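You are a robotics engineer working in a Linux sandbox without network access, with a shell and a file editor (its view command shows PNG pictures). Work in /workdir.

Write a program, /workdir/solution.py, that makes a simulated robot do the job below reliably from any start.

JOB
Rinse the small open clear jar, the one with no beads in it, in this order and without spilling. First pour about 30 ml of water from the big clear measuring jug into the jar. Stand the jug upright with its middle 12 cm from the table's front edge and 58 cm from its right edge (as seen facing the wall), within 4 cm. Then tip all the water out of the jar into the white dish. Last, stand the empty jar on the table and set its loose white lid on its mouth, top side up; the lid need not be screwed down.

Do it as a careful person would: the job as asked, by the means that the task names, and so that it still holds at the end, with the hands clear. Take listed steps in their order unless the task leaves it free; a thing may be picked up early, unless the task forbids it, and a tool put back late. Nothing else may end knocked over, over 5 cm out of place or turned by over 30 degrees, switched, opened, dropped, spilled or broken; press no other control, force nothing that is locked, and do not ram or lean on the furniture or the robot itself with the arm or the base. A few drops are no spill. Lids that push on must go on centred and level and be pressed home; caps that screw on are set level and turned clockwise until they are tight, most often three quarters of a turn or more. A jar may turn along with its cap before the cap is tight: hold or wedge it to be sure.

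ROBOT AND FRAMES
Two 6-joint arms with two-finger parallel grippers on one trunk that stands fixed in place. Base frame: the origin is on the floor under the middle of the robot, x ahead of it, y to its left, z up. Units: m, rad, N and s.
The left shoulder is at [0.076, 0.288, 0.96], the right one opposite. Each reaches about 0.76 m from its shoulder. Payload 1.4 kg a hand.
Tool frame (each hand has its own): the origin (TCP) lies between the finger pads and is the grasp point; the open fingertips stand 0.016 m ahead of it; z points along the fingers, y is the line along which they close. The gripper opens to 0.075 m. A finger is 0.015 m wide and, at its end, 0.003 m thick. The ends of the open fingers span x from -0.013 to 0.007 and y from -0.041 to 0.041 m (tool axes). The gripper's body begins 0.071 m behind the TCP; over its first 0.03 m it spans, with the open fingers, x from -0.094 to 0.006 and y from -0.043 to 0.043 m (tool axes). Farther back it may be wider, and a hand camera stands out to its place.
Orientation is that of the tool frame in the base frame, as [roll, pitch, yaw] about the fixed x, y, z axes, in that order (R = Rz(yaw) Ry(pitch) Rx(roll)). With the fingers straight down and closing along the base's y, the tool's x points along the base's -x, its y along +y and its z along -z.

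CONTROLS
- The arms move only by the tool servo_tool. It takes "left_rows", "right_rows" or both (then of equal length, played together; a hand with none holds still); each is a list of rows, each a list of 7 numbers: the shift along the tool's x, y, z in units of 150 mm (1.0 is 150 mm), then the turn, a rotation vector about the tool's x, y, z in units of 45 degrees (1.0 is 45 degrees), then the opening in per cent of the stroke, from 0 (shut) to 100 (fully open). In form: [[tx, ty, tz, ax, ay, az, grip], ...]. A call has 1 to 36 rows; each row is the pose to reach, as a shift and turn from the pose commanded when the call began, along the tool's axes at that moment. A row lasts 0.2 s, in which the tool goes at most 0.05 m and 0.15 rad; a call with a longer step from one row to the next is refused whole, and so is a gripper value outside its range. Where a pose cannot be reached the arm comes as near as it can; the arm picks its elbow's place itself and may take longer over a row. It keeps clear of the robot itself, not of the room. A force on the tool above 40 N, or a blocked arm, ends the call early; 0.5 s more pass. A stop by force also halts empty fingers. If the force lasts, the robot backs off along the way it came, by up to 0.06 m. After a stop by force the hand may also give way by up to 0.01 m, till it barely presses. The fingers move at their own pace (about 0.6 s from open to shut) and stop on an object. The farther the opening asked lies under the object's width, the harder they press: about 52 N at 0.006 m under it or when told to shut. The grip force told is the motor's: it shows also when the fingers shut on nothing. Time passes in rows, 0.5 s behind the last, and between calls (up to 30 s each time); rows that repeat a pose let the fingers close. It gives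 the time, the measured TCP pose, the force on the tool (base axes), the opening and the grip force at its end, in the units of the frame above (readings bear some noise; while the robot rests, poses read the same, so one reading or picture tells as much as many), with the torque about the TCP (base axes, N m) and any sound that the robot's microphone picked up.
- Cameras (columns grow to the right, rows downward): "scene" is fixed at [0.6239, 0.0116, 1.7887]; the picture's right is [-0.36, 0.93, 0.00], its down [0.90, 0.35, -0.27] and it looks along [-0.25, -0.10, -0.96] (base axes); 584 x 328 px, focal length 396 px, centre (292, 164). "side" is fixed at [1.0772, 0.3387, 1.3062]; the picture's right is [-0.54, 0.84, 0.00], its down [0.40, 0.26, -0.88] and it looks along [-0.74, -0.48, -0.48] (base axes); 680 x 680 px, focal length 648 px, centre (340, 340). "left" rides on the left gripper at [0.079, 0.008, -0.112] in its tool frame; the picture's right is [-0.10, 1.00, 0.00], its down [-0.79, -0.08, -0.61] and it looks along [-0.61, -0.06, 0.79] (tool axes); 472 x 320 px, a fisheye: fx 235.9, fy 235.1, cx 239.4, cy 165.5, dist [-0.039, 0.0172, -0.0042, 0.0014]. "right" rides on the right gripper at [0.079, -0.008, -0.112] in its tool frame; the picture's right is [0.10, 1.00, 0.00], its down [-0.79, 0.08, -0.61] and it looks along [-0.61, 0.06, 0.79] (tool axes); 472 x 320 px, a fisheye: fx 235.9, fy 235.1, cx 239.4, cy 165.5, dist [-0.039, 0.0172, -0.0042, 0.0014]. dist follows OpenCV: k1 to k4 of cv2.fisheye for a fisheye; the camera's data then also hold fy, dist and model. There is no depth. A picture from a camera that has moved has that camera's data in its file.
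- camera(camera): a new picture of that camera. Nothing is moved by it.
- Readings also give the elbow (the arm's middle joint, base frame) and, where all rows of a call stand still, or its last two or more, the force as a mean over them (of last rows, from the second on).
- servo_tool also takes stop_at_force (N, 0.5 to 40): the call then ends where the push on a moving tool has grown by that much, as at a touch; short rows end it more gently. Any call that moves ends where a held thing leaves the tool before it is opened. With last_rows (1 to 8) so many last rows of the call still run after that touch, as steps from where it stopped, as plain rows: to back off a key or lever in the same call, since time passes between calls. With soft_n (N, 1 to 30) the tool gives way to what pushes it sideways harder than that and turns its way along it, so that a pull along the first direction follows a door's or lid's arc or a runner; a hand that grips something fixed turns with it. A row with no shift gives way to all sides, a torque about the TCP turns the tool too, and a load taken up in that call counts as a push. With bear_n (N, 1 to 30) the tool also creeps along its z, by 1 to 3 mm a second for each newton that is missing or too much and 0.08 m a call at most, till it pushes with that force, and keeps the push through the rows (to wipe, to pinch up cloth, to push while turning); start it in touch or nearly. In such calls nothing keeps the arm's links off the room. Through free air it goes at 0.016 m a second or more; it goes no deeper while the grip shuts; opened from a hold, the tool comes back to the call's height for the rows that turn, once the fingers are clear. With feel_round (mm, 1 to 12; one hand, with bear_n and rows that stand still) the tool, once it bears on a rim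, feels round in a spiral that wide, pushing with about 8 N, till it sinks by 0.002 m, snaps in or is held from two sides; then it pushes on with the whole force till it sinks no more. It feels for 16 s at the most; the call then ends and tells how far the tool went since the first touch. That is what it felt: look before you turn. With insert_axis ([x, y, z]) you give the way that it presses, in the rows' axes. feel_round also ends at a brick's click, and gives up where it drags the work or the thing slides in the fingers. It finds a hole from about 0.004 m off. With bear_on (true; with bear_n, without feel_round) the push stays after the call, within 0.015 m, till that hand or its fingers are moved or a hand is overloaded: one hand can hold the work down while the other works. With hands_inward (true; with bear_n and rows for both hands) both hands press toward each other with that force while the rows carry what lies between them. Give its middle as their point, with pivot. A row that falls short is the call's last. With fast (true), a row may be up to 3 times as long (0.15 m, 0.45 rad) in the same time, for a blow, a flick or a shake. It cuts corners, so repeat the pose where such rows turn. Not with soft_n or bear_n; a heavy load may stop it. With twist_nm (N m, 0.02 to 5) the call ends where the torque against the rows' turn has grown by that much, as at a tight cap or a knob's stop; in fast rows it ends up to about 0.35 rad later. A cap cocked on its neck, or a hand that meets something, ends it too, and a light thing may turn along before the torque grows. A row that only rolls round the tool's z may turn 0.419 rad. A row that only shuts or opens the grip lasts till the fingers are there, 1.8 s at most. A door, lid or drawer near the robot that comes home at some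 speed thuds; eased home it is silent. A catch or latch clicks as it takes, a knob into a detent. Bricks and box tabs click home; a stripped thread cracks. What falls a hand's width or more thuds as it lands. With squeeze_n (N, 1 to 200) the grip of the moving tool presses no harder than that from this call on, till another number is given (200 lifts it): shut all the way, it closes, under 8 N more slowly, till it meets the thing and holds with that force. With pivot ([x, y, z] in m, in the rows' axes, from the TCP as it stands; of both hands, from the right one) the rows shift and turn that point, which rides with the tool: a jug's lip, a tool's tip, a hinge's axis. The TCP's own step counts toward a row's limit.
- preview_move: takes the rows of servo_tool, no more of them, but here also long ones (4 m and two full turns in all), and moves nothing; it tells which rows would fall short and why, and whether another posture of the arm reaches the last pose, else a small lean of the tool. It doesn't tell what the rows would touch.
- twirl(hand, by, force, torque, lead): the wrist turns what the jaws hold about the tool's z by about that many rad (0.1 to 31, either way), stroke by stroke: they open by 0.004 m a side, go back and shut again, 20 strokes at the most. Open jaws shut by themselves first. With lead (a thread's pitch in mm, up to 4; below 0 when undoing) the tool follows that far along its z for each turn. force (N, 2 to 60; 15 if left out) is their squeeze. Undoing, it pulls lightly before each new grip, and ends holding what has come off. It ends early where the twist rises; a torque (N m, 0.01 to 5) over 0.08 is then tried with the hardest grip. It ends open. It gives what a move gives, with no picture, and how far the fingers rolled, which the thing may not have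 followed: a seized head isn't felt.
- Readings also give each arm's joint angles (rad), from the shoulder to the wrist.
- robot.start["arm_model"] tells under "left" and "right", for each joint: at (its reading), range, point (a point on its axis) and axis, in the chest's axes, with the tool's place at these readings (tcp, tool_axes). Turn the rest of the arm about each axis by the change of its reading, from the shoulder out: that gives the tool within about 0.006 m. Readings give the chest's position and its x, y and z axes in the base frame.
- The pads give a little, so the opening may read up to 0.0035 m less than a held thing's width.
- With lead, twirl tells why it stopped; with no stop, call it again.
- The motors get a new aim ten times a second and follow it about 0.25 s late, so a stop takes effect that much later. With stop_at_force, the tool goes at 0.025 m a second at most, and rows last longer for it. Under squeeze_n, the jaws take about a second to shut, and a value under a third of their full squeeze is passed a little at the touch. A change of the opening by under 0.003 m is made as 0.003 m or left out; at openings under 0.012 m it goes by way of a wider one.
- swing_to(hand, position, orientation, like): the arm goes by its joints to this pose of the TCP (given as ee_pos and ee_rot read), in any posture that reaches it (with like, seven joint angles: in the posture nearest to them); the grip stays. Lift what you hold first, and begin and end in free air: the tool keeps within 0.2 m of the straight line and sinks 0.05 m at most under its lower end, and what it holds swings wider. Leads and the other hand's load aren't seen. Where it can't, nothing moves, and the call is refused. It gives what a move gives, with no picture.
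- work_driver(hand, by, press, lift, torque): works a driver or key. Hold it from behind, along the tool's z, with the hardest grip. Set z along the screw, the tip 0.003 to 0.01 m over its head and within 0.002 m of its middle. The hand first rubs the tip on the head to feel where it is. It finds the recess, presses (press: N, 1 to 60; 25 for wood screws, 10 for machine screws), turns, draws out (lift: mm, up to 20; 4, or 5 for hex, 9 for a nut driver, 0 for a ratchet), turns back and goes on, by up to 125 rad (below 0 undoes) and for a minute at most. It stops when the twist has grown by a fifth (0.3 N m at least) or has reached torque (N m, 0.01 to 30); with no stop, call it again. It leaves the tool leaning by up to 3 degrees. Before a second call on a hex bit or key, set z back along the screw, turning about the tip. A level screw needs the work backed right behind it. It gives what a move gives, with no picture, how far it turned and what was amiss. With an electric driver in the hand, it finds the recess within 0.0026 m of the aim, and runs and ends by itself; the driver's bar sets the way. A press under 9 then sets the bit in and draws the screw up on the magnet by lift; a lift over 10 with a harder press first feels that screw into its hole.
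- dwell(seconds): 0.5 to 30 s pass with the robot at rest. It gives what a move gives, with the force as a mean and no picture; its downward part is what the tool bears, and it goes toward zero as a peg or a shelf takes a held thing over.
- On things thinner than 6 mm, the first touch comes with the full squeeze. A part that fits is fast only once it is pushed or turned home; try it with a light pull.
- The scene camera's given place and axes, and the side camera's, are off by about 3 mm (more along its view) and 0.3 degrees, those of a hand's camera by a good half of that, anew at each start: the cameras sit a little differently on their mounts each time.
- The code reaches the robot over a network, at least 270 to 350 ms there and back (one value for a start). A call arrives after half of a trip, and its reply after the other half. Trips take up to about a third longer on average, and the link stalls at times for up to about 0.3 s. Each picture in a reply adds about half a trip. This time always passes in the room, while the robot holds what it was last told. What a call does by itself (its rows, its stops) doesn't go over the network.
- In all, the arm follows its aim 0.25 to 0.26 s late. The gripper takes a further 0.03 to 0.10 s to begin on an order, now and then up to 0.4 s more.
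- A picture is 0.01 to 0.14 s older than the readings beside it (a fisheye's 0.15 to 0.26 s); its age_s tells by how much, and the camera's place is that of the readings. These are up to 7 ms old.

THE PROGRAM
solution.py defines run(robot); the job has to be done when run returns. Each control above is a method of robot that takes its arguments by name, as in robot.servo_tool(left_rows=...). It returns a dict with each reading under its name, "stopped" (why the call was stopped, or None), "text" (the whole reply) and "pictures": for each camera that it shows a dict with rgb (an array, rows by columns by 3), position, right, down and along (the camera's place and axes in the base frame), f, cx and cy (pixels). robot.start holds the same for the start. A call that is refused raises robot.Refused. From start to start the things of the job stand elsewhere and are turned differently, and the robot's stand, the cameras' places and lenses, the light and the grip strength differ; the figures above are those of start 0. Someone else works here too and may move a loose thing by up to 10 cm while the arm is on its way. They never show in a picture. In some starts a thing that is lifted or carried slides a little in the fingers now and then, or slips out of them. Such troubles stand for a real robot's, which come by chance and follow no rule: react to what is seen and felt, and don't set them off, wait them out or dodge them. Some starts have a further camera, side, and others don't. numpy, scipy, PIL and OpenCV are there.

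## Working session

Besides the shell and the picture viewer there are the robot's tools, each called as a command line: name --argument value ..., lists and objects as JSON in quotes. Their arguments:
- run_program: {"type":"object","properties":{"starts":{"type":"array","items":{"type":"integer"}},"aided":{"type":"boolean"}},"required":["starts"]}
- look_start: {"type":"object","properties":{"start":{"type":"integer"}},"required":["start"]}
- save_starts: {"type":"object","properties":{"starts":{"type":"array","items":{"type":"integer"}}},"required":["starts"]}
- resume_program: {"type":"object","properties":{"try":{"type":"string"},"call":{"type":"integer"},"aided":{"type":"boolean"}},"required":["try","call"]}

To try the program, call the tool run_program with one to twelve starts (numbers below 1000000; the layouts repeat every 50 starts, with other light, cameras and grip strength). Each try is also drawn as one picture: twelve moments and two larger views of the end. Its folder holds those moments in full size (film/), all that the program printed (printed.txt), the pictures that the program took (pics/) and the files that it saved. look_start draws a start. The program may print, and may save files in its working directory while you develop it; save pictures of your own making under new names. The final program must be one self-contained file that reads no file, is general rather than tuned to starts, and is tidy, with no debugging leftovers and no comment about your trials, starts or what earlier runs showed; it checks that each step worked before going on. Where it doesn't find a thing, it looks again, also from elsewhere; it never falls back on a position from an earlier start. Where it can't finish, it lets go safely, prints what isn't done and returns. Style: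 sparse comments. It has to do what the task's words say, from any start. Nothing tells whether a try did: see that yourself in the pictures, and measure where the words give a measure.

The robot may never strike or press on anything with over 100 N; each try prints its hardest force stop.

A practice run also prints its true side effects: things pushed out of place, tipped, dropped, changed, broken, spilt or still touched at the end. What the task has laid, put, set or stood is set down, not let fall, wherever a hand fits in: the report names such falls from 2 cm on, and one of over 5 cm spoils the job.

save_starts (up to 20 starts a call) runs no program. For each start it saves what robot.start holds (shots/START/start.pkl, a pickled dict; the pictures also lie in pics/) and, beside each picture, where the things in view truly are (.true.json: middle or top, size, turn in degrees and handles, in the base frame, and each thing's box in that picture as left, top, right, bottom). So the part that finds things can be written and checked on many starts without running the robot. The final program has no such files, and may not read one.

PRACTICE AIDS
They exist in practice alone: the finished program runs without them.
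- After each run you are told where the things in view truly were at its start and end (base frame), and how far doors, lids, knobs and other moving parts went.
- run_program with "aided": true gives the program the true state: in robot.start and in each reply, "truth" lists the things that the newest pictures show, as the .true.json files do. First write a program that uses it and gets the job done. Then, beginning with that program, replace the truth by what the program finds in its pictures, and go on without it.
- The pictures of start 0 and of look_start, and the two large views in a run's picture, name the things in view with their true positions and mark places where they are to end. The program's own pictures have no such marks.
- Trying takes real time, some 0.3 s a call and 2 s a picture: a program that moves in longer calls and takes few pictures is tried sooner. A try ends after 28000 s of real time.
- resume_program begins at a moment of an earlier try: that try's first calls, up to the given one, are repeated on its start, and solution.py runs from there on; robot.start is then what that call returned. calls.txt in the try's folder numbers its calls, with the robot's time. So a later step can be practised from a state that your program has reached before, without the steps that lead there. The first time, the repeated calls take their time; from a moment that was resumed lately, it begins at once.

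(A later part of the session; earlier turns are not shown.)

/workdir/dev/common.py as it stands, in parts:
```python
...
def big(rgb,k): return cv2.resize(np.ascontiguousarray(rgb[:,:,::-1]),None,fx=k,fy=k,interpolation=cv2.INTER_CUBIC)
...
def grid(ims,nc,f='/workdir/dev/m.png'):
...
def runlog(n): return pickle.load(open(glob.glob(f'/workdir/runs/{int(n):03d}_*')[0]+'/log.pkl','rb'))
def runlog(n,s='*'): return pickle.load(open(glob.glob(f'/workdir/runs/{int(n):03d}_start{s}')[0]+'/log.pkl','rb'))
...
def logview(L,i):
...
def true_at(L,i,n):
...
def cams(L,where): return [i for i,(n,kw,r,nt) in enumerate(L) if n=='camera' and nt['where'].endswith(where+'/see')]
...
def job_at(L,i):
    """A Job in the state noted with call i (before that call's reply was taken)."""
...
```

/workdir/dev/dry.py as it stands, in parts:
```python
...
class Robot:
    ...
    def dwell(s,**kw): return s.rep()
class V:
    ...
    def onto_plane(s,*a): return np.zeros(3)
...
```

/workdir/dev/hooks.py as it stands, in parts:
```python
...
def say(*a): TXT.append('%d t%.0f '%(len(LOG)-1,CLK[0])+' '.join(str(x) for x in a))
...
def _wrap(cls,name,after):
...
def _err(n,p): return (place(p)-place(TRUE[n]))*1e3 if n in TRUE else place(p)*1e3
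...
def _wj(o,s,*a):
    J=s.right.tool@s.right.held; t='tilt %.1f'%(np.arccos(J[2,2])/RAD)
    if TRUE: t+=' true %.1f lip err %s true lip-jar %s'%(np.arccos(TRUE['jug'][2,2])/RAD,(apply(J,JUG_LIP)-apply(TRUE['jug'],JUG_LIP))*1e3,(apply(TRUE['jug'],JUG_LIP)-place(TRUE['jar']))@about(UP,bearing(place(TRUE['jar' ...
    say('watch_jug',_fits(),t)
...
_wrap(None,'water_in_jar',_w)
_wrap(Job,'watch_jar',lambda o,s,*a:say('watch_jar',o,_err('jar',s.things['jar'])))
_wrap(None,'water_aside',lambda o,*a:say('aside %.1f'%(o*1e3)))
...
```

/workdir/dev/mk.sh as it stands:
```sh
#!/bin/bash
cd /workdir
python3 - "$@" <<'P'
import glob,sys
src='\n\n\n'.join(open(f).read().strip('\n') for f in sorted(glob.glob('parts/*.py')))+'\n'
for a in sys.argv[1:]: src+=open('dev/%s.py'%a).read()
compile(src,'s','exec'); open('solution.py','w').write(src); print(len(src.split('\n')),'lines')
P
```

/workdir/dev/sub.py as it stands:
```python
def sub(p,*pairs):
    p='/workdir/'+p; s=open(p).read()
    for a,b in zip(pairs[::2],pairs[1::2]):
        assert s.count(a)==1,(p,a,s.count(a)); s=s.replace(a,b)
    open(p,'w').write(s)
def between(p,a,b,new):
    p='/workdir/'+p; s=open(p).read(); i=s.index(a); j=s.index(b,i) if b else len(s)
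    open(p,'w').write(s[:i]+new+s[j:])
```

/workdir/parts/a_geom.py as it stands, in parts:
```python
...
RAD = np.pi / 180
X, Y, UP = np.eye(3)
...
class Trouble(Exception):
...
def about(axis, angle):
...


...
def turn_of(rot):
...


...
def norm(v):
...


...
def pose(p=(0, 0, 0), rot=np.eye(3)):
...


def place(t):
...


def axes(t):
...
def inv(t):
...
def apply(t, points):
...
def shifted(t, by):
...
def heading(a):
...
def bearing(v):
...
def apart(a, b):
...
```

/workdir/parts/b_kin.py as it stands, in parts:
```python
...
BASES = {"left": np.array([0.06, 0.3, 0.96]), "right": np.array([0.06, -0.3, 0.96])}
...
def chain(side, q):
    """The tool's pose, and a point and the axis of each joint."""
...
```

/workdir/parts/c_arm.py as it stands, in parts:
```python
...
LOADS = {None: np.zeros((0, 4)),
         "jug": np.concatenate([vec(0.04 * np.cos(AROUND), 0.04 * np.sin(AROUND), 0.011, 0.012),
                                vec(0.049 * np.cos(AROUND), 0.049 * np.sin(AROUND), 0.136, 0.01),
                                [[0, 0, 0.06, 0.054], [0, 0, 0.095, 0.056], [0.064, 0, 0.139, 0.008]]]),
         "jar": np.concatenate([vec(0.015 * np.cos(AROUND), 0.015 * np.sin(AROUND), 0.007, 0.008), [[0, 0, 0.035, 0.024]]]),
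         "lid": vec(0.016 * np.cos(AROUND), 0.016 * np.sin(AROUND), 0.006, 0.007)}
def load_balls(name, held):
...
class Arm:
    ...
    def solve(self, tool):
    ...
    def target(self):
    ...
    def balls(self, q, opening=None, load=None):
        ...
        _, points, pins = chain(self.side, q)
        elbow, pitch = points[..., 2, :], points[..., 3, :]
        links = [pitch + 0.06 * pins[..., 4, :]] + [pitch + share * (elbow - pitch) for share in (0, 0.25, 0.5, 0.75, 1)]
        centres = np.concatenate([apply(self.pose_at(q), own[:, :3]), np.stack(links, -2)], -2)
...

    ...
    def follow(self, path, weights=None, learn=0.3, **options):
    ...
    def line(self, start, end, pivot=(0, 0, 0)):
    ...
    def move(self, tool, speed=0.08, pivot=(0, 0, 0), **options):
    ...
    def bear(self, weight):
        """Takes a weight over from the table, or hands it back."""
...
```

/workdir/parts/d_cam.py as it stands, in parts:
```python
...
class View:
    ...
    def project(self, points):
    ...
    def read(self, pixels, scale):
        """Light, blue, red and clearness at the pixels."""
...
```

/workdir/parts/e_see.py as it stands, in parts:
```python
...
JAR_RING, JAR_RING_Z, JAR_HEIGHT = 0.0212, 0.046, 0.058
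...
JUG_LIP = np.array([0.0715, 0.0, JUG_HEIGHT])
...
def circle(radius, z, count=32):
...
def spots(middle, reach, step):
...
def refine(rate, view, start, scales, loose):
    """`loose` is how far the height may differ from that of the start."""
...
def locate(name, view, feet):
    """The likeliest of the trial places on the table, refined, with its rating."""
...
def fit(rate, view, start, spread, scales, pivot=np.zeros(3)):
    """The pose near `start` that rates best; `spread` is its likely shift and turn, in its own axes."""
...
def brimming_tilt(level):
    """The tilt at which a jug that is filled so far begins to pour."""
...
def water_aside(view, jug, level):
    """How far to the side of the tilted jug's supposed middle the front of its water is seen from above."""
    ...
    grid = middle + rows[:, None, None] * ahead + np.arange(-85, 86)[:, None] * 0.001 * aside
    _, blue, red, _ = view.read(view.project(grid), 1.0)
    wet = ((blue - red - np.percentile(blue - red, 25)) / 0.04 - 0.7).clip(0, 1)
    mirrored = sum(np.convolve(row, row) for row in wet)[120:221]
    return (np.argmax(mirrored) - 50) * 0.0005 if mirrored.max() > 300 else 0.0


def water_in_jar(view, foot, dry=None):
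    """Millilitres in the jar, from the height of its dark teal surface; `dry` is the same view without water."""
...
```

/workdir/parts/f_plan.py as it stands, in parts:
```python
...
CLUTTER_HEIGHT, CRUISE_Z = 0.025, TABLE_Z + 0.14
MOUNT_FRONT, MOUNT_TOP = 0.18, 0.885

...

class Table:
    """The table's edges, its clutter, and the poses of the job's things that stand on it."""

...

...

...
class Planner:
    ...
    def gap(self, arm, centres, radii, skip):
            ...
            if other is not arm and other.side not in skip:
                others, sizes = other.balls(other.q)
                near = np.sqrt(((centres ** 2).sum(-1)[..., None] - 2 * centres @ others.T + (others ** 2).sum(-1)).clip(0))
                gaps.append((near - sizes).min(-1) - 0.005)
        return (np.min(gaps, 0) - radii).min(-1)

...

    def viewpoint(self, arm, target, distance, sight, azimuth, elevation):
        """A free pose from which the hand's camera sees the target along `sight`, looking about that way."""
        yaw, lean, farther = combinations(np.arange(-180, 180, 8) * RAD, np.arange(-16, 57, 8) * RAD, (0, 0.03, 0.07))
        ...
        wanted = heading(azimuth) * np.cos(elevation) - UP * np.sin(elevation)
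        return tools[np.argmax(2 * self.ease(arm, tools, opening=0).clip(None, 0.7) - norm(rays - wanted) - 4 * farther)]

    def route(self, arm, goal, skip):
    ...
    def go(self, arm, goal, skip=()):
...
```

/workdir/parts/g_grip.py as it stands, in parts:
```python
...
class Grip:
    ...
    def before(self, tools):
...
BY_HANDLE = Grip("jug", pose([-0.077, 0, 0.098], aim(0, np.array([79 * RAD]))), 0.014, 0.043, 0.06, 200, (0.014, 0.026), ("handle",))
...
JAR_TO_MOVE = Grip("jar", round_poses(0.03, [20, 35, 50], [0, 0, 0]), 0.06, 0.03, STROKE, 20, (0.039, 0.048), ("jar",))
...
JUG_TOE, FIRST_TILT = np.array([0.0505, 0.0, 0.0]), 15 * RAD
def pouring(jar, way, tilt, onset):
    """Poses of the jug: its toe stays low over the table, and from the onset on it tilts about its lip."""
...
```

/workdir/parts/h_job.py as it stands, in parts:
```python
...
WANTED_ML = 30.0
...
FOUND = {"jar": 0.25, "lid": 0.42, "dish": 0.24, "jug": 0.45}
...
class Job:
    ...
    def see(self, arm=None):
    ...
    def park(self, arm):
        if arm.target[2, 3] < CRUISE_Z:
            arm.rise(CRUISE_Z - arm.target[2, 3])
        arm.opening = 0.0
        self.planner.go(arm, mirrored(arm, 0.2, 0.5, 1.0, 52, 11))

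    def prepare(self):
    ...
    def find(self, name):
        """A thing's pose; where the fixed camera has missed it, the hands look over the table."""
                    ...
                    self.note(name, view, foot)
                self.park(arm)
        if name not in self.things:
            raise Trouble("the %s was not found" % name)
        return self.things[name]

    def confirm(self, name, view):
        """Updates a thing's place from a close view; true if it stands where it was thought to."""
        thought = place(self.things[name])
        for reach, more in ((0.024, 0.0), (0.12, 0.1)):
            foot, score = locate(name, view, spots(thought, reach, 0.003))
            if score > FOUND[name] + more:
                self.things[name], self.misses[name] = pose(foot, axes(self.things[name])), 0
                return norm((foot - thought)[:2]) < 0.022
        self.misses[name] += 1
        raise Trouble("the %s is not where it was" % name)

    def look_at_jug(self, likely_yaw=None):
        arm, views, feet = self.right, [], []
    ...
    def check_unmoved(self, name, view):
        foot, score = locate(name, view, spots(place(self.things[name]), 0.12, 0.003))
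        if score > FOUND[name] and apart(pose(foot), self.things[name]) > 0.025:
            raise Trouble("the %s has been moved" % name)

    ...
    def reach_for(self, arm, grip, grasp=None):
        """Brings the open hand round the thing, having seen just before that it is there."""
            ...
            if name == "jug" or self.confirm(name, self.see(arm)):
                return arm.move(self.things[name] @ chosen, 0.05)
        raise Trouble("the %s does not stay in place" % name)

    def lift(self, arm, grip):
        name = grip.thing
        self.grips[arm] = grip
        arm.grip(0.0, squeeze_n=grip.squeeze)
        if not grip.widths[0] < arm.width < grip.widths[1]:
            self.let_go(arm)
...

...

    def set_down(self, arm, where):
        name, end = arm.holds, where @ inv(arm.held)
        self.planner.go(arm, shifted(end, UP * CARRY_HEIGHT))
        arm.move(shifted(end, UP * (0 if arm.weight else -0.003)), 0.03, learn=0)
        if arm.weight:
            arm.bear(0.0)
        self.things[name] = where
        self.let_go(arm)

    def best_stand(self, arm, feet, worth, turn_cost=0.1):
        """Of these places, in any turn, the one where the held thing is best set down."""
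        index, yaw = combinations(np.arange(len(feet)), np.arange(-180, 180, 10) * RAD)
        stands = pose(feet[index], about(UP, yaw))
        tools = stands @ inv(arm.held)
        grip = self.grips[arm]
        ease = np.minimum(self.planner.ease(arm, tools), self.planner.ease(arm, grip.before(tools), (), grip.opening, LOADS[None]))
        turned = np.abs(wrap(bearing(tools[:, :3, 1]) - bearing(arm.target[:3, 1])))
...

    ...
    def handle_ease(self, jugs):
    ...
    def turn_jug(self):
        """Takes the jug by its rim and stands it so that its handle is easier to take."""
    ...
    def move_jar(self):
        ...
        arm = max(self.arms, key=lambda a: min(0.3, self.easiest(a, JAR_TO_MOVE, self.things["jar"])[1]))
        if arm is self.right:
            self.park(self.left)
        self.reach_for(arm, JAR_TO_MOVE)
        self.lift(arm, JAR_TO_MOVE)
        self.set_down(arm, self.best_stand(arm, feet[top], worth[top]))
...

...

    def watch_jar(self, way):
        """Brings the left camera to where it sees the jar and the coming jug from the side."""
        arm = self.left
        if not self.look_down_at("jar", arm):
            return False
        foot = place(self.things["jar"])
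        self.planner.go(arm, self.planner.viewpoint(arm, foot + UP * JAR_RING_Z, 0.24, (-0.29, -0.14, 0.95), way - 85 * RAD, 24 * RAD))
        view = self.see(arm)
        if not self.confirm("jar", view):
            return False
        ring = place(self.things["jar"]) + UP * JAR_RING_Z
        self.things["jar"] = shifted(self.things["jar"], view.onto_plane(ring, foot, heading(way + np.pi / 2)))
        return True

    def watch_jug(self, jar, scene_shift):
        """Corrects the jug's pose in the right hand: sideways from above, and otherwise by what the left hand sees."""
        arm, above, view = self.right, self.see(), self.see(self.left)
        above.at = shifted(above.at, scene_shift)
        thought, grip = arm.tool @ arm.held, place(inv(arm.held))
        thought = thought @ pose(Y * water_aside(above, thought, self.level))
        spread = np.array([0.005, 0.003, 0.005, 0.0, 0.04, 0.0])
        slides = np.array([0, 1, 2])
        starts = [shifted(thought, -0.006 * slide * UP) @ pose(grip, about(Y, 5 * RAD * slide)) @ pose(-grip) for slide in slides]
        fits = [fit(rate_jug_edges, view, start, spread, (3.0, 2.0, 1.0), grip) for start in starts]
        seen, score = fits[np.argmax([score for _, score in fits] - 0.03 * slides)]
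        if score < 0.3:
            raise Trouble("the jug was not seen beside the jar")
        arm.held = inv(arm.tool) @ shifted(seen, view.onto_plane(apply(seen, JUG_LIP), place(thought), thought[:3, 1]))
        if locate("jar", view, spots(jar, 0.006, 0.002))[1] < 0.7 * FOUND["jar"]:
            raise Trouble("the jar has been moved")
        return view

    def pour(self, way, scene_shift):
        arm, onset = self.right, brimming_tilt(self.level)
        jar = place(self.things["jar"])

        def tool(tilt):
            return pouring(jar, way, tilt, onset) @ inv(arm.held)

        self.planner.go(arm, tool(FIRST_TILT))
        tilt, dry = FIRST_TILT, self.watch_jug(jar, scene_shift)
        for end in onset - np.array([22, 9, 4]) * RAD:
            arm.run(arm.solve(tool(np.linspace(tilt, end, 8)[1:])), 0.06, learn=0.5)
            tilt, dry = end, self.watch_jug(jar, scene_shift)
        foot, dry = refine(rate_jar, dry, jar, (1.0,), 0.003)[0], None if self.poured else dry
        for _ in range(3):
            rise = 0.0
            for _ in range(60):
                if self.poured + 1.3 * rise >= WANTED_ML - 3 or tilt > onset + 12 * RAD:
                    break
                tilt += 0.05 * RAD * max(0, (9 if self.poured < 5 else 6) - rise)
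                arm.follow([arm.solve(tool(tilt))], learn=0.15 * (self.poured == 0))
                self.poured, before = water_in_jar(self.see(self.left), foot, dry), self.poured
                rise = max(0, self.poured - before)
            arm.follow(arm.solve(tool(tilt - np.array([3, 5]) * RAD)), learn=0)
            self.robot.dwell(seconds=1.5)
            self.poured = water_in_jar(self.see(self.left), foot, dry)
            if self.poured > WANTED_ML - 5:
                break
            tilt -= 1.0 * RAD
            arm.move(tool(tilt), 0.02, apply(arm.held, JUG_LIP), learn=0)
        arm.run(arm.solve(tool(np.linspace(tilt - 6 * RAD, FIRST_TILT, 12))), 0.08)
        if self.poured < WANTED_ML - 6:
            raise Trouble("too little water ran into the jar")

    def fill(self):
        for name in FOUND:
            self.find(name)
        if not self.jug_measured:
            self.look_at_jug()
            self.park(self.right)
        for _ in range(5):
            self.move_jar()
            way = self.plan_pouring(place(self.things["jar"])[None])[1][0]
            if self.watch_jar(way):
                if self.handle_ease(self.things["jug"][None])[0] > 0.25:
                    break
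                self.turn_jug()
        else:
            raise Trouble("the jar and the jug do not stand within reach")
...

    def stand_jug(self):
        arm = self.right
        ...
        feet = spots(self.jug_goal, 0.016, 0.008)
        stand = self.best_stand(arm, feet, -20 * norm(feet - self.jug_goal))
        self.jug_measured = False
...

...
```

View /workdir/dev/m.png

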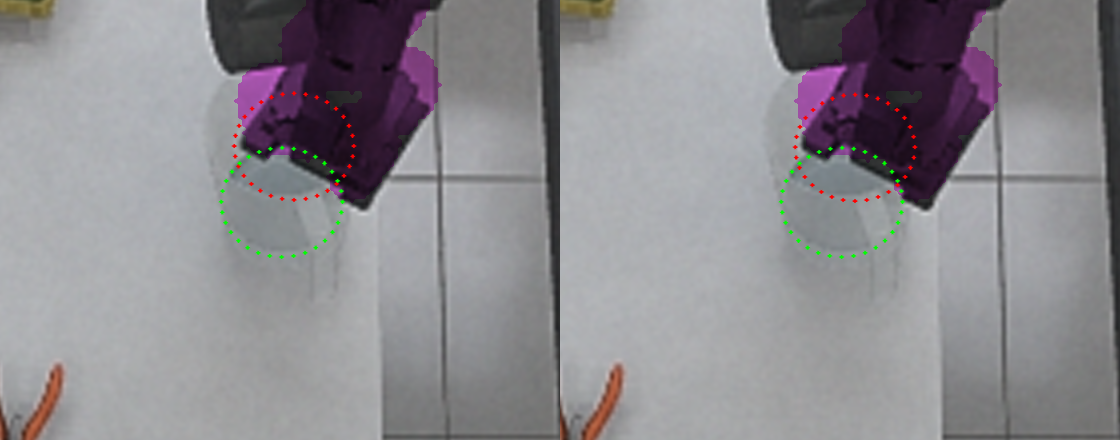

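```bash
cd /workdir; cat > dev/t2.py <<'E'
exec(open('/workdir/dev/common.py').read())
ims=[]
for run,s,wh,k in[(25,4,'reach_for',0),(25,3,'watch_jug',2),(25,6,'watch_jug',3),(25,0,'watch_jug',1)]:
    L=runlog(run,s); i=[j for j in cams(L,wh) if L[j][1]['camera']=='scene'][k]; v=logview(L,i); K=3
    im=big((255*(v.rgb/255.)**.6).astype('u1'),K)
    for A in v.arms.values():
        c,r=A.balls(A.q,load=LOADS[None])
        for p,z in zip(v.project(c),r*v.focal[0]/norm(c-place(v.at))): cv2.circle(im,tuple((p*K).astype(int).tolist()),int(z*K),(0,255,0),1)
        _,pts,pins=chain(A.side,A.q)
        for j,col in((3,(0,0,255)),(4,(255,0,0))): cv2.line(im,*[tuple((v.project(pts[j]+t*pins[j])*K).astype(int).tolist()) for t in(0,.08)],col,2)
    c=(v.project(chain('right',v.arms['right'].q)[1][3])*K).astype(int); c=np.clip(c,[280,220],[im.shape[1]-280,im.shape[0]-220]); ims.append(im[c[1]-220:c[1]+220,c[0]-280:c[0]+280])
grid(ims,2)
E
python3 dev/t2.py
```

```text
(no output)
```

View /workdir/dev/m.png

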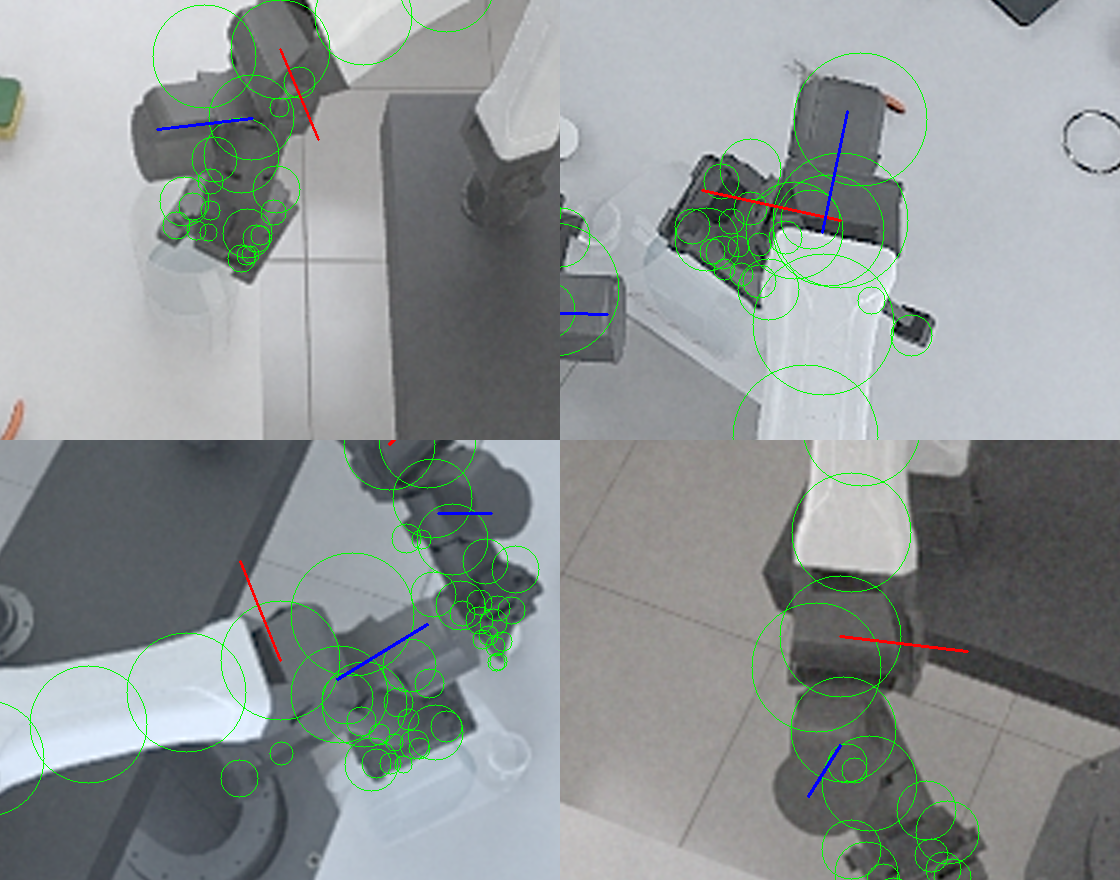

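```bash
cd /workdir; python3 - <<'E'
exec(open('dev/sub.py').read())
sub('parts/c_arm.py',"""        elbow, pitch = points[..., 2, :], points[..., 3, :]
        links = [pitch + 0.06 * pins[..., 4, :]] + [""","""        elbow, pitch, wrist = (points[..., joint, :] for joint in (2, 3, 4))
        links = [wrist + 0.062 * pins[..., 4, :]] + [""")
E
cat > dev/t2.py <<'E'
exec(open('/workdir/dev/common.py').read())
L=runlog(25,2)
for i in (63,65,66,67):
    J=job_at(L,i); c,r=J.left.balls(J.left.q); c2,r2=J.right.balls(J.right.q); d=norm(c[:,None]-c2)-r[:,None]-r2
    k=np.unravel_index(d.argmin(),d.shape); print(i,d.min(),k,len(r),c[k[0]],c2[k[1]])
E
python3 dev/t2.py; cat dev/dry.py dev/dryall.sh
```

```text
63 -0.004971015499315223 (20, 20) 26 [0.2946 0.0215 1.079 ] [ 0.3426 -0.0361  1.0768]
65 -0.0036208182409472323 (20, 20) 26 [0.2919 0.0196 1.089 ] [ 0.3426 -0.0361  1.0768]
66 -0.0038768993981953687 (20, 20) 26 [0.2922 0.0193 1.09  ] [ 0.3426 -0.0361  1.0768]
67 -0.0017966741323836993 (20, 20) 26 [0.2986 0.0262 1.094 ] [ 0.3426 -0.0361  1.0768]
# planning dry run: perfect robot, perception replaced by truth.  usage: dry.py [v] [move] starts...
exec(open('dev/common.py').read())
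import io,contextlib,time,traceback
args=sys.argv[1:]; VERB='v' in args; MOVE='move' in args; S=[int(a) for a in args if a.isdigit()] or STARTS
TRIES=1
class Refused(Exception): pass
class Robot:
    Refused=Refused
    def __init__(s,d,T):
        s.start=d; s.T={k:tool_of(d,k) for k in('left','right')}; s.w={'left':0.075,'right':0.075}; s.th=things_of(T); s.tb=T['work table']['top']; s.att={}; s.ml=0; s.t=0; s.pics=0; s.ev=[]; s.minm=9; s.tr=[]
    def rep(s):
        r={'text':'','stopped':None}
        for k in s.T: r[k+'_ee_pos']=place(s.T[k]); r[k+'_ee_rot']=Rotation.from_matrix(axes(s.T[k])).as_euler('xyz'); r[k+'_gripper_width']=s.w[k]
        return r
    def servo_tool(s,**kw):
        for k in s.T:
            rows=kw.get(k+'_rows')
            if not rows: continue
            a=np.array(rows); assert len(a)<=36; P=pose(a[:,:3]*0.15,turn(a[:,3:6]*np.pi/4)); D=inv(np.concatenate([np.eye(4)[None],P[:-1]]))@P; s.t+=0.2*len(a)+0.85
            assert norm(place(D)).max()<0.05 and norm(turn_of(axes(D))).max()<0.15,(norm(place(D)).max(),norm(turn_of(axes(D))).max())
            if k in s.att: s.tr.append((s.att[k][0],place(s.T[k]@P@s.att[k][1]),place(s.T[k]@P[-1]@pose([-0.044,0,-0.166])),place(s.T[k]@P[-1])))
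            s.T[k]=s.T[k]@P[-1]; w=a[-1,6]*0.00075
            if k in s.att:
                n,H=s.att[k]; s.th[n]=s.T[k]@H
                if w>0.03: del s.att[k]; s.w[k]=w; s.th[n]=pose(place(s.th[n])*[1,1,0]+UP*(TABLE_Z+(LID_SEAT if n=='lid' and apart(s.th[n],s.th['jar'])<0.01 else 0)),about(UP,yaw_of(s.th[n])))
                elif n=='jug' and s.th[n][2,2]<np.cos(60*RAD): s.ml+=4
                elif n=='jar' and s.th[n][2,2]<0: s.ml=0
            else:
                s.w[k]=w
                if 'squeeze_n' in kw:
                    n=min(s.th,key=lambda n:norm(place(s.T[k])-apply(s.th[n],UP*dict(jug=.11,jar=.03,lid=.01,dish=9)[n]))-(0.05 if n=='jug' else 0))
                    s.att[k]=(n,inv(s.T[k])@s.th[n]); rim=n=='jug' and apply(inv(s.th[n]),place(s.T[k]))[2]>0.11
                    s.w[k]=dict(jug=0.007 if rim else 0.02,jar=0.043,lid=0.044)[n]; s.ev.append('rim' if rim else n+k[0]*(n=='jar'))
        return s.rep()
    def dwell(s,**kw): return s.rep()
class V:
    q=np.zeros(6); mount=np.eye(4); at=pose([0.62,0.01,1.79])
    def onto_plane(s,*a): return np.zeros(3)
    def mask_balls(s,*a): pass
def see(s,arm=None): RB.pics+=1; return V()
Job.see=see
def locate(name,view,feet): p=place(RB.th[name]); return p,(0.7 if norm((feet-p)[:,:2]).min()<0.01 else 0)
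def measure_jug(*a): return RB.th['jug'],0.037
def wrist_skew(v): return np.zeros(6)
def table_edge(v,start,along,out): return 0.6-(RB.tb[0]-0.4) if out[0] else -0.45-(RB.tb[1]-0.75)
def fit(rate,view,start,*a): return RB.th['jug' if rate is rate_jug_edges else 'lid'],1
def refine(*a): return place(RB.th['jar']),1
def water_aside(*a): return 0
def likeness(*a): return [1]
def water_in_jar(*a): return RB.ml
def mc(s,view):
    c=vec(*np.meshgrid(np.arange(150)*CELL,-0.75+np.arange(360)*CELL))
    s.to_clutter=np.float32(np.min([norm(c-[x,y])-r for x,y,r in((.3,-.08,.035),(.28,-.13,.035),(.33,-.53,.05),(.37,-.42,.035),(.4,-.335,.035),(.33,.33,.04))]+[0.33-c[...,0]],0).clip(0))
Table.map_clutter=mc
_go=Planner.go
def go(s,arm,goal,skip=()):
    path,e=s.route(arm,goal,skip); RB.minm=min(RB.minm,e); fn=sys._getframe(1).f_code.co_name
    if (VERB or e<0.12) and fn not in ("prepare","park") or e<0: RB.ev.append('(%s %.2f)'%(fn,e))
    if e<0 and VERB:
        T=arm.pose_at(path); print(fn,'margin',margin(path).round(2)[::2],'gap',(s.gap(arm,*arm.balls(path,max(arm.width,arm.opening)),skip)*1e3).round()[::2],place(T)[::8],path[::8].round(2),{k:(place(v)[:2].round(3),round(yaw_of(v)/RAD)) for k,v in s.table.things.items()},sep='\n',file=sys.stderr)
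    if e<-1e-6: raise Trouble('no way in '+fn)
    if arm.holds=='jug' or arm.holds=='jar' and RB.ml:
        hh=apply(arm.pose_at(path)@arm.held,JUG_TOE*(arm.holds=='jug'))[:,2].max()-TABLE_Z
        if hh>(0.07 if arm.holds=='jar' and goal[2,3]>0.83 else 0.03): RB.ev.append('(high %s %.0f)'%(arm.holds,hh*1e3))
    arm.run(path,0.09 if arm.holds else 0.18)
Planner.go=go
_run=Arm.run
def arun(s,path,speed,**o):
    m=margin(path).min()
    if s.holds and sys._getframe(1).f_code.co_name in('pour','empty'):
        j=sys._getframe(1).f_locals['self']; e=j.planner.ease(s,s.pose_at(path),('jar',) if s.holds=='jug' else ('dish',)).min()
        if e<0.15: RB.ev.append('(tilt %s %.2f)'%(s.holds,e))
    if m<0.01 and sys._getframe(2).f_code.co_name not in ("prepare","park"): RB.ev.append('(margin %.2f %s)'%(m,sys._getframe(2).f_code.co_name))
    _run(s,path,speed,**o)
Arm.run=arun
IMS=[]
for st in S:
    d,T=load(st)
    if not all(k in T for k in('water jug','spare bead jar','jar lid')): continue
    RB=Robot(d,T); t0=time.time(); out=io.StringIO()
    if MOVE:
        rnd=np.random.default_rng(st)
        for n in('jar','lid','dish'):
            for _ in range(50):
                p=shifted(RB.th[n],heading(rnd.uniform(0,7))*rnd.uniform(0.05,0.1))
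                if RB.tb[0]-0.365<p[0,3]<RB.tb[0]-0.06 and all(apart(p,RB.th[m])>(0.1 if m=='jug' else 0.07) for m in RB.th if m!=n): RB.th[n]=p; break
    th0=dict(RB.th)
    try:
        with contextlib.redirect_stdout(out): run(RB)
    except Exception: print(traceback.format_exc()[-900:]); break
    txt=[l for l in out.getvalue().split('\n') if l and not l.startswith(('About','Done'))]
    if txt or any(e[0]=='(' for e in RB.ev) or len(S)<15: print(st,'t%.0f p%d cpu%.0f'%(RB.t,RB.pics,time.time()-t0),' '.join(RB.ev)[:200],[t.split(': ')[1] for t in txt[:1]])
    else: print(st,''.join(dict(rim='R',jug='J',jarl='l',jarr='r',lid='c')[e] for e in RB.ev),end='; ')
    if 'draw' in args:
        im=np.full((250,400,3),255,'u1'); PX=lambda p: (int(215-p[1]*500),int(240-(p[0]-0.2)*500)); C=dict(jug=(255,0,0),jar=(0,0,255),lid=(0,0,0),dish=(0,160,0))
        cv2.line(im,PX((RB.tb[0]-.4,-1)),PX((RB.tb[0]-.4,1)),(150,150,150))
        for x,y,r in((.3,-.08,.035),(.28,-.13,.035)): cv2.circle(im,PX((RB.tb[0]-.4+x,RB.tb[1]+y)),int(r*500),(200,200,200),-1)
        for n in C:
            r=int(POSTS[n][2]*500); cv2.circle(im,PX(place(th0[n])),r,C[n],1); cv2.circle(im,PX(place(RB.th[n])),r,C[n],2)
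        cv2.line(im,PX(place(th0['jug'])),PX(apply(th0['jug'],-0.1*X)),C['jug'])
        for n,p,w,t in RB.tr:
            cv2.polylines(im,[np.array([PX(q) for q in p])],False,C[n]); cv2.line(im,PX(w),PX(t),(0,200,255))
        IMS.append(cv2.putText(im,str(st),(4,16),0,0.6,(0,0,0))); grid(IMS,3)
cd /workdir
(python3 dev/dry.py "$@" $(seq 0 4) $(seq 6 24) > /tmp/d1.txt 2>&1 &  python3 dev/dry.py "$@" $(seq 25 49) > /tmp/d2.txt 2>&1; wait); cat /tmp/d1.txt /tmp/d2.txt | cut -c1-330
```

```bash
cd /workdir; cp -r parts /tmp/parts_c7; python3 - <<'E'
exec(open('dev/sub.py').read())
sub('parts/f_plan.py',
"""class Table:
""","""def to_balls(points, centres, radii):
    centres, radii = centres.reshape(-1, 3), np.resize(radii, centres.size // 3)
    return (np.sqrt(((points ** 2).sum(-1)[..., None] - 2 * points @ centres.T + (centres ** 2).sum(-1)).clip(0)) - radii).min(-1)


class Table:
""",
"""                others, sizes = other.balls(other.q)
                near = np.sqrt(((centres ** 2).sum(-1)[..., None] - 2 * centres @ others.T + (others ** 2).sum(-1)).clip(0))
                gaps.append((near - sizes).min(-1) - 0.005)
""","""                gaps.append(to_balls(centres, *other.balls(other.q)) - BETWEEN_ARMS)
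""",
"MOUNT_FRONT, MOUNT_TOP = 0.18, 0.885","MOUNT_FRONT, MOUNT_TOP, BETWEEN_ARMS = 0.18, 0.885, 0.012",
"azimuth, elevation):\n        \"\"\"A free pose from which the hand's camera sees the target along `sight`, looking about that way.\"\"\"",
"azimuth, elevation, taken=None):\n        \"\"\"A pose, clear of the balls `taken`, from which the hand's camera sees the target along `sight`, about that way.\"\"\"",
"""        return tools[np.argmax(2 * self.ease(arm, tools, opening=0).clip(None, 0.7) - norm(rays - wanted) - 4 * farther)]
""","""        ease = self.ease(arm, tools, opening=0)
        if taken:
            centres, radii = arm.balls(arm.solve(tools), 0)
            ease = np.minimum(ease, ((to_balls(centres, *taken) - radii).min(-1) - BETWEEN_ARMS) / 0.02)
        return tools[np.argmax(2 * ease.clip(None, 0.7) - norm(rays - wanted) - 4 * farther)]
""")
sub('parts/e_see.py',
"""    _, blue, red, _ = view.read(view.project(grid), 1.0)
    wet = ((blue - red - np.percentile(blue - red, 25)) / 0.04 - 0.7).clip(0, 1)
    mirrored = sum(np.convolve(row, row) for row in wet)[120:221]
    return (np.argmax(mirrored) - 50) * 0.0005 if mirrored.max() > 300 else 0.0
""","""    _, blue, red, clear = view.read(view.project(grid), 1.0)
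    in_sight = np.logical_and.accumulate(clear[:, 15:-15].min(1) > 0.9)
    if in_sight.sum() < 10:
        return 0.0
    teal = (blue - red)[in_sight]
    wet = ((teal - np.percentile(teal, 25)) / 0.04 - 0.7).clip(0, 1)
    symmetry = sum(np.convolve(row, row) for row in wet)[134:207]
    best = np.argmax(symmetry)
    return (best - 36) * 0.0005 if 0 < best < 72 and symmetry[best] > 12 * len(wet) else 0.0
""")
sub('parts/h_job.py',
"""        if arm.target[2, 3] < CRUISE_Z:
            arm.rise(CRUISE_Z - arm.target[2, 3])
        arm.opening = 0.0
        self.planner.go(arm, mirrored(arm, 0.2, 0.5, 1.0, 52, 11))
""","""        arm.opening, rest = 0.0, mirrored(arm, 0.2, 0.5, 1.0, 52, 11)
        if norm(place(arm.target) - place(rest)) > 0.01:
            self.planner.go(arm, rest)
""",
"""        foot, score = locate(name, view, spots(place(self.things[name]), 0.12, 0.003))
        if score > FOUND[name] and apart(pose(foot), self.things[name]) > 0.025:
            raise""","""        here, around = (locate(name, view, spots(place(self.things[name]), reach, 0.003))[1] for reach in (0.015, 0.12))
        if around > max(FOUND[name], here + 0.2):
            raise""",
"""                return arm.move(self.things[name] @ chosen, 0.05)
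""","""                self.grips[arm] = grip
                return arm.move(self.things[name] @ chosen, 0.05)
""",
"""        self.grips[arm] = grip
        arm.grip(0.0, squeeze_n=grip.squeeze)
        if not""","""        arm.grip(0.0, squeeze_n=grip.squeeze)
        if not""",
"""    def set_down(self, arm, where):
        name, end = arm.holds, where @ inv(arm.held)
""","""    def landing(self, arm, stands):
        \"\"\"The tool's poses for setting down; a jug whose handle has slid in the fingers lands on its toe.\"\"\"
        slid = max(0, turn_of(axes(BY_HANDLE.poses[0] @ arm.held))[1]) if self.grips[arm] is BY_HANDLE else 0
        return stands @ pose(JUG_TOE, about(Y, slid)) @ pose(-JUG_TOE) @ inv(arm.held)

    def set_down(self, arm, where):
        name, end = arm.holds, self.landing(arm, where)
""",
"""            arm.bear(0.0)
        self.things[name] = where
""","""            arm.bear(0.0)
        if self.grips[arm] is BY_HANDLE:
            arm.grip(0.0, squeeze_n=10)
            arm.move(pose(place(where @ inv(arm.held)), axes(end)), 0.02, learn=0)
        self.things[name] = where
""",
"""        tools = stands @ inv(arm.held)
        grip = self.grips[arm]
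""","""        tools, grip = self.landing(arm, stands), self.grips[arm]
""",
"""        if arm is self.right:
            self.park(self.left)
        self.reach_for(arm, JAR_TO_MOVE)""","""        self.reach_for(arm, JAR_TO_MOVE)""",
"""        if arm is self.right:
            self.park(arm)

""","""        self.park(arm)

    def arrange(self):
        \"\"\"Stands the jar and the jug so that the jug can be taken by its handle and poured.\"\"\"
        for name in FOUND:
            self.find(name)
        if not self.jug_measured:
            self.look_at_jug()
            self.park(self.right)
        self.move_jar()
        for _ in range(4):
            if self.handle_ease(self.things["jug"][None])[0] > 0.25:
                return self.park(self.right)
            self.turn_jug()
        raise Trouble("the jug's handle is out of reach")

""",
"-20 * norm(feet - self.jug_goal)","-40 * norm(feet - self.jug_goal)")
between('parts/h_job.py',"    def watch_jar","    def pour(",'''    def watch_jar(self, way):
        """Brings the left camera to where it sees the jar and the coming jug from the side."""
        arm, grasp, onset = self.left, BY_HANDLE.poses[0], brimming_tilt(self.level)
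        if not self.look_down_at("jar", arm):
            raise Trouble("the jar has been moved")
        foot = place(self.things["jar"])
        coming = np.array([self.things["jug"], *pouring(foot, way, np.linspace(FIRST_TILT, onset, 3), onset)]) @ grasp
        taken = self.right.balls(self.right.solve(np.array([BY_HANDLE.before(coming[0]), *coming])), 0.06, load_balls("jug", inv(grasp)))
        self.planner.go(arm, self.planner.viewpoint(arm, foot + UP * JAR_RING_Z, 0.24, (-0.29, -0.14, 0.95), way - 85 * RAD, 24 * RAD, taken))
        view = self.see(arm)
        if not self.confirm("jar", view):
            raise Trouble("the jar has been moved")
        ring = place(self.things["jar"]) + UP * JAR_RING_Z
        self.things["jar"] = shifted(self.things["jar"], view.onto_plane(ring, foot, heading(way + np.pi / 2)))

    def aim_sideways(self, scene_shift):
        """Corrects the jug's place in the right hand by where its water is seen from above."""
        arm, above = self.right, self.see()
        above.at = shifted(above.at, scene_shift)
        arm.held = arm.held @ pose(Y * water_aside(above, arm.tool @ arm.held, self.level))

    def watch_jug(self):
        """Corrects the jug's pose in the right hand by what the left hand sees; its handle may have slid."""
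        arm, view = self.right, self.see(self.left)
        spread, slides = np.array([0.005, 0.003, 0.005, 0.0, 0.04, 0.0]), np.arange(3)
        for _ in range(2):
            thought, grip = arm.tool @ arm.held, place(inv(arm.held))
            starts = shifted(thought, -0.006 * slides[:, None] * UP) @ pose(grip, about(Y, 5 * RAD * slides)) @ pose(-grip)
            fits = [fit(rate_jug_edges, view, start, spread, (3.0, 2.0, 1.0), grip) for start in starts]
            seen, score = fits[np.argmax([score for _, score in fits] - 0.03 * slides)]
            if score > 0.3:
                arm.held = inv(arm.tool) @ shifted(seen, view.onto_plane(apply(seen, JUG_LIP), place(thought), thought[:3, 1]))
            if score > 0.5:
                break
        if score < 0.3:
            raise Trouble("the jug was not seen beside the jar")
        if locate("jar", view, spots(place(self.things["jar"]), 0.006, 0.002))[1] < 0.7 * FOUND["jar"]:
            raise Trouble("the jar has been moved")
        return view

''')
between('parts/h_job.py',"        self.planner.go(arm, tool(FIRST_TILT))","    def stand_jug",'''        self.planner.go(arm, tool(FIRST_TILT))
        tilt = FIRST_TILT
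        for end in (FIRST_TILT, 0.55 * onset, onset - 10 * RAD, onset - 4 * RAD):
            arm.run(arm.solve(tool(np.linspace(tilt, end, 8)[1:])), 0.06, learn=0.5)
            tilt, dry = end, self.watch_jug()
            if tilt < 0.6 * onset:
                self.aim_sideways(scene_shift)
        foot, dry = refine(rate_jar, dry, jar, (1.0,), 0.003)[0], None if self.poured else dry
        limit = onset + 6 * RAD
        for _ in range(3):
            rise = 0.0
            for _ in range(60):
                if self.poured + 1.3 * rise >= WANTED_ML - 3 or tilt > limit:
                    break
                tilt += 0.05 * RAD * max(0, (9 if self.poured < 5 else 6) - rise)
                arm.follow([arm.solve(tool(tilt))], learn=0.15 * (self.poured == 0))
                self.poured, before = water_in_jar(self.see(self.left), foot, dry), self.poured
                rise = max(0, self.poured - before)
                limit = tilt + 3.5 * RAD if rise > 1 else limit
            arm.follow(arm.solve(tool(tilt - np.array([3, 5]) * RAD)), learn=0)
            self.robot.dwell(seconds=1.5)
            self.poured = water_in_jar(self.see(self.left), foot, dry)
            if self.poured > WANTED_ML - 5 or tilt > limit:
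                break
            tilt -= 1.0 * RAD
            arm.move(tool(tilt), 0.02, apply(arm.held, JUG_LIP), learn=0)
        arm.run(arm.solve(tool(np.linspace(tilt - 6 * RAD, FIRST_TILT, 12))), 0.08)
        if self.poured < WANTED_ML - 6:
            raise Trouble("too little water ran into the jar")

    def fill(self):
        self.arrange()
        if not self.confirm("jar", self.see()):
            raise Trouble("the jar has been moved")
        from_above = place(self.things["jar"])
        way = self.plan_pouring(from_above[None])[1][0]
        self.watch_jar(way)
        self.reach_for(self.right, BY_HANDLE)
        self.lift(self.right, BY_HANDLE)
        self.pour(way, place(self.things["jar"]) - from_above)
        print("About %.0f ml are in the jar." % self.poured)

''')
sub('dev/hooks.py',"_wrap(Job,'watch_jar',lambda o,s,*a:say('watch_jar',o,_err('jar',s.things['jar'])))","_wrap(Job,'watch_jar',lambda o,s,*a:say('watch_jar',_err('jar',s.things['jar'])))")
s=open('dev/hooks.py').read().replace("@about(UP,bearing(place(TRUE['jar'])-BASES['right']))","@about(UP,bearing((s.right.tool@s.right.held)[:3,1])-np.pi/2)"); open('dev/hooks.py','w').write(s)
E
cat > dev/t1.py <<'E'
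exec(open('/workdir/dev/common.py').read())
for run,s in [(25,0),(25,1),(25,2),(25,3),(25,6)]:
    L=runlog(run,s); I=[i for i in cams(L,'watch_jug') if L[i][1]['camera']=='scene']
    j=[i for i in cams(L,'fill') if L[i][1]['camera']=='scene' and i<I[0]][-1]
    v0=logview(L,j); jar=place(v0.nt['things']['jar']); fa,sc=locate('jar',v0,spots(jar,.015,.003)); o=[]
    for i in I[:4]:
        v=logview(L,i); v.at=shifted(v.at,jar-fa); A=v.arms['right']; th=A.tool@A.held
        a=water_aside(v,th,v.nt['level']); T=true_at(L,i+1,'jug'); tj=place(true_at(L,i+1,'jar'))
        o.append('%.0f: %.1f/%.1f'%(np.arccos(th[2,2])/RAD,a*1e3,((apply(T,JUG_LIP)-tj)-(apply(th,JUG_LIP)-jar))@th[:3,1]*1e3))
    print(s,o)
E
python3 dev/t1.py; export OMP_NUM_THREADS=1; time bash dev/dryall.sh
```

```text
0 ['15: -2.5/-1.2', '40: 0.5/1.3', '53: 0.0/0.7', '58: -0.5/1.1']
1 ['15: -0.5/-1.3', '37: -3.5/-2.5', '51: 2.0/6.7', '56: -1.0/1.6']
2 ['15: -5.5/-4.3', '41: 0.0/2.7', '53: 0.0/-0.3', '58: 0.0/-28.8']
3 ['15: 0.0/7.5', '40: 0.0/7.7', '53: 0.0/1.4', '58: 0.0/24.0']
6 ['14: -4.0/-8.4', '38: -4.0/-8.2', '51: 0.0/-2.8', '56: 0.0/-6.0']
0 lRJlc; 1 Jlc; 2 t263 p44 cpu5 rim jug jarl (high jar 39) lid []
3 RJlc; 4 lRJlc; 6 lRJlc; 7 t291 p44 cpu5 jarl rim jug jarl (high jar 42) lid []
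8 RJlc; 9 t298 p44 cpu5 jarl rim jug jarl (high jar 45) lid []
10 t293 p45 cpu5 jarl rim jug jarl (high jar 38) lid []
11 lRJlc; 12 RJlc; 13 RJlc; 14 Jlc; 15 t220 p41 cpu3 jug jarl (high jar 47) lid []
16 lRJlc; 17 lRJlc; 18 lJlc; 19 RJlc; 20 t269 p44 cpu5 rim jug jarl (high jar 48) lid []
21 RJlc; 22 lJlc; 23 RJlc; 24 lRJlc; 25 lRJlc; 26 Jlc; 27 Jlc; 28 lRJlc; 29 RJlc; 30 lRJlc; 31 Jlc; 32 lJlc; 33 lRJlc; 34 t264 p43 cpu7 rim jug jarl (high jar 36) lid []
35 lRJlc; 36 lJlc; 37 lJlc; 38 RJlc; 39 lRJlc; 40 Jlc; 41 RJlc; 42 lJlc; 43 Jlc; 44 Jlc; 45 lRJlc; 46 t300 p45 cpu6 jarl rim jug jarl (high jar 39) lid []
47 RJlc; 48 t321 p48 cpu6 jarr rim rim jug jarl (high jar 61) lid []
49 RJlc; 
real	1m51.962s
user	3m33.035s
sys	0m6.461s
```

```bash
cd /workdir; python3 - <<'E'
exec(open('dev/sub.py').read())
between('parts/e_see.py',"    grid = middle + rows[","def water_in_jar",'''    offsets, outward = np.arange(-22, 23) * 0.001, np.outer([1, -1], np.arange(70) * 0.001)
    across = (offsets[:, None] + outward[:, None])[..., None, None]
    _, blue, red, clear = view.read(view.project(middle + rows[:, None] * ahead + across * aside), 1.0)
    if (clear > 0.98).mean() < 0.3:
        return 0.0
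    wet = ((blue - red - np.percentile((blue - red)[clear > 0.98], 15)) / 0.04 - 0.7).clip(0, 1)
    uneven = ((wet[0] - wet[1]) ** 2 * (clear.min(0) > 0.98)).sum((1, 2))
    best = np.argmin(uneven[5:-5]) + 5
    return offsets[best] if uneven[[best - 5, best + 5]].min() > 1.3 * uneven[best] + 25 else 0.0


''')
E
sed 's/    best = np.argmin(uneven\[5:-5\]) + 5/&; print(uneven[[best-5,best,best+5]].round(),offsets[best],end=" ")/' parts/e_see.py | sed -n '/^def water_aside/,/^def water_in_jar/p' | head -n -1 > /tmp/wa.py; sed -i '1a exec(open("/tmp/wa.py").read())' dev/t1.py; python3 dev/t1.py
```

```text
[124.  14. 155.] -0.002 [224.  20. 205.] 0.0 [192.  14. 187.] 0.0 [183.  27. 179.] -0.001 0 ['15: -2.0/-1.2', '40: 0.0/1.3', '53: 0.0/0.7', '58: -1.0/1.1']
[175.  27. 236.] 0.0 [253.  21. 200.] -0.004 [228.  15. 208.] 0.002 [203.  12. 220.] -0.001 1 ['15: 0.0/-1.3', '37: -4.0/-2.5', '51: 2.0/6.7', '56: -1.0/1.6']
[158.  59. 232.] -0.005 [110.  41.  78.] 0.002 [0. 0. 0.] -0.017 2 ['15: -5.0/-4.3', '41: 0.0/2.7', '53: 0.0/-0.3', '58: 0.0/-28.8']
[160.  77. 238.] 0.006 [210.  49. 201.] 0.005 [18.  6. 11.] -0.009000000000000001 3 ['15: 6.0/7.5', '40: 5.0/7.7', '53: 0.0/1.4', '58: 0.0/24.0']
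[226. 134. 199.] -0.004 [238.  98. 203.] -0.004 [5. 0. 0.] 0.017 [42. 11. 15.] -0.006 6 ['14: 0.0/-8.4', '38: -4.0/-8.2', '51: 0.0/-2.8', '56: 0.0/-6.0']
```

```bash
cd /workdir; python3 - <<'E'
exec(open('dev/sub.py').read())
sub('parts/e_see.py',"1.3 * uneven[best] + 25","uneven[best] + 40")
E
dev/mk.sh hooks
```

```text
1542 lines
```

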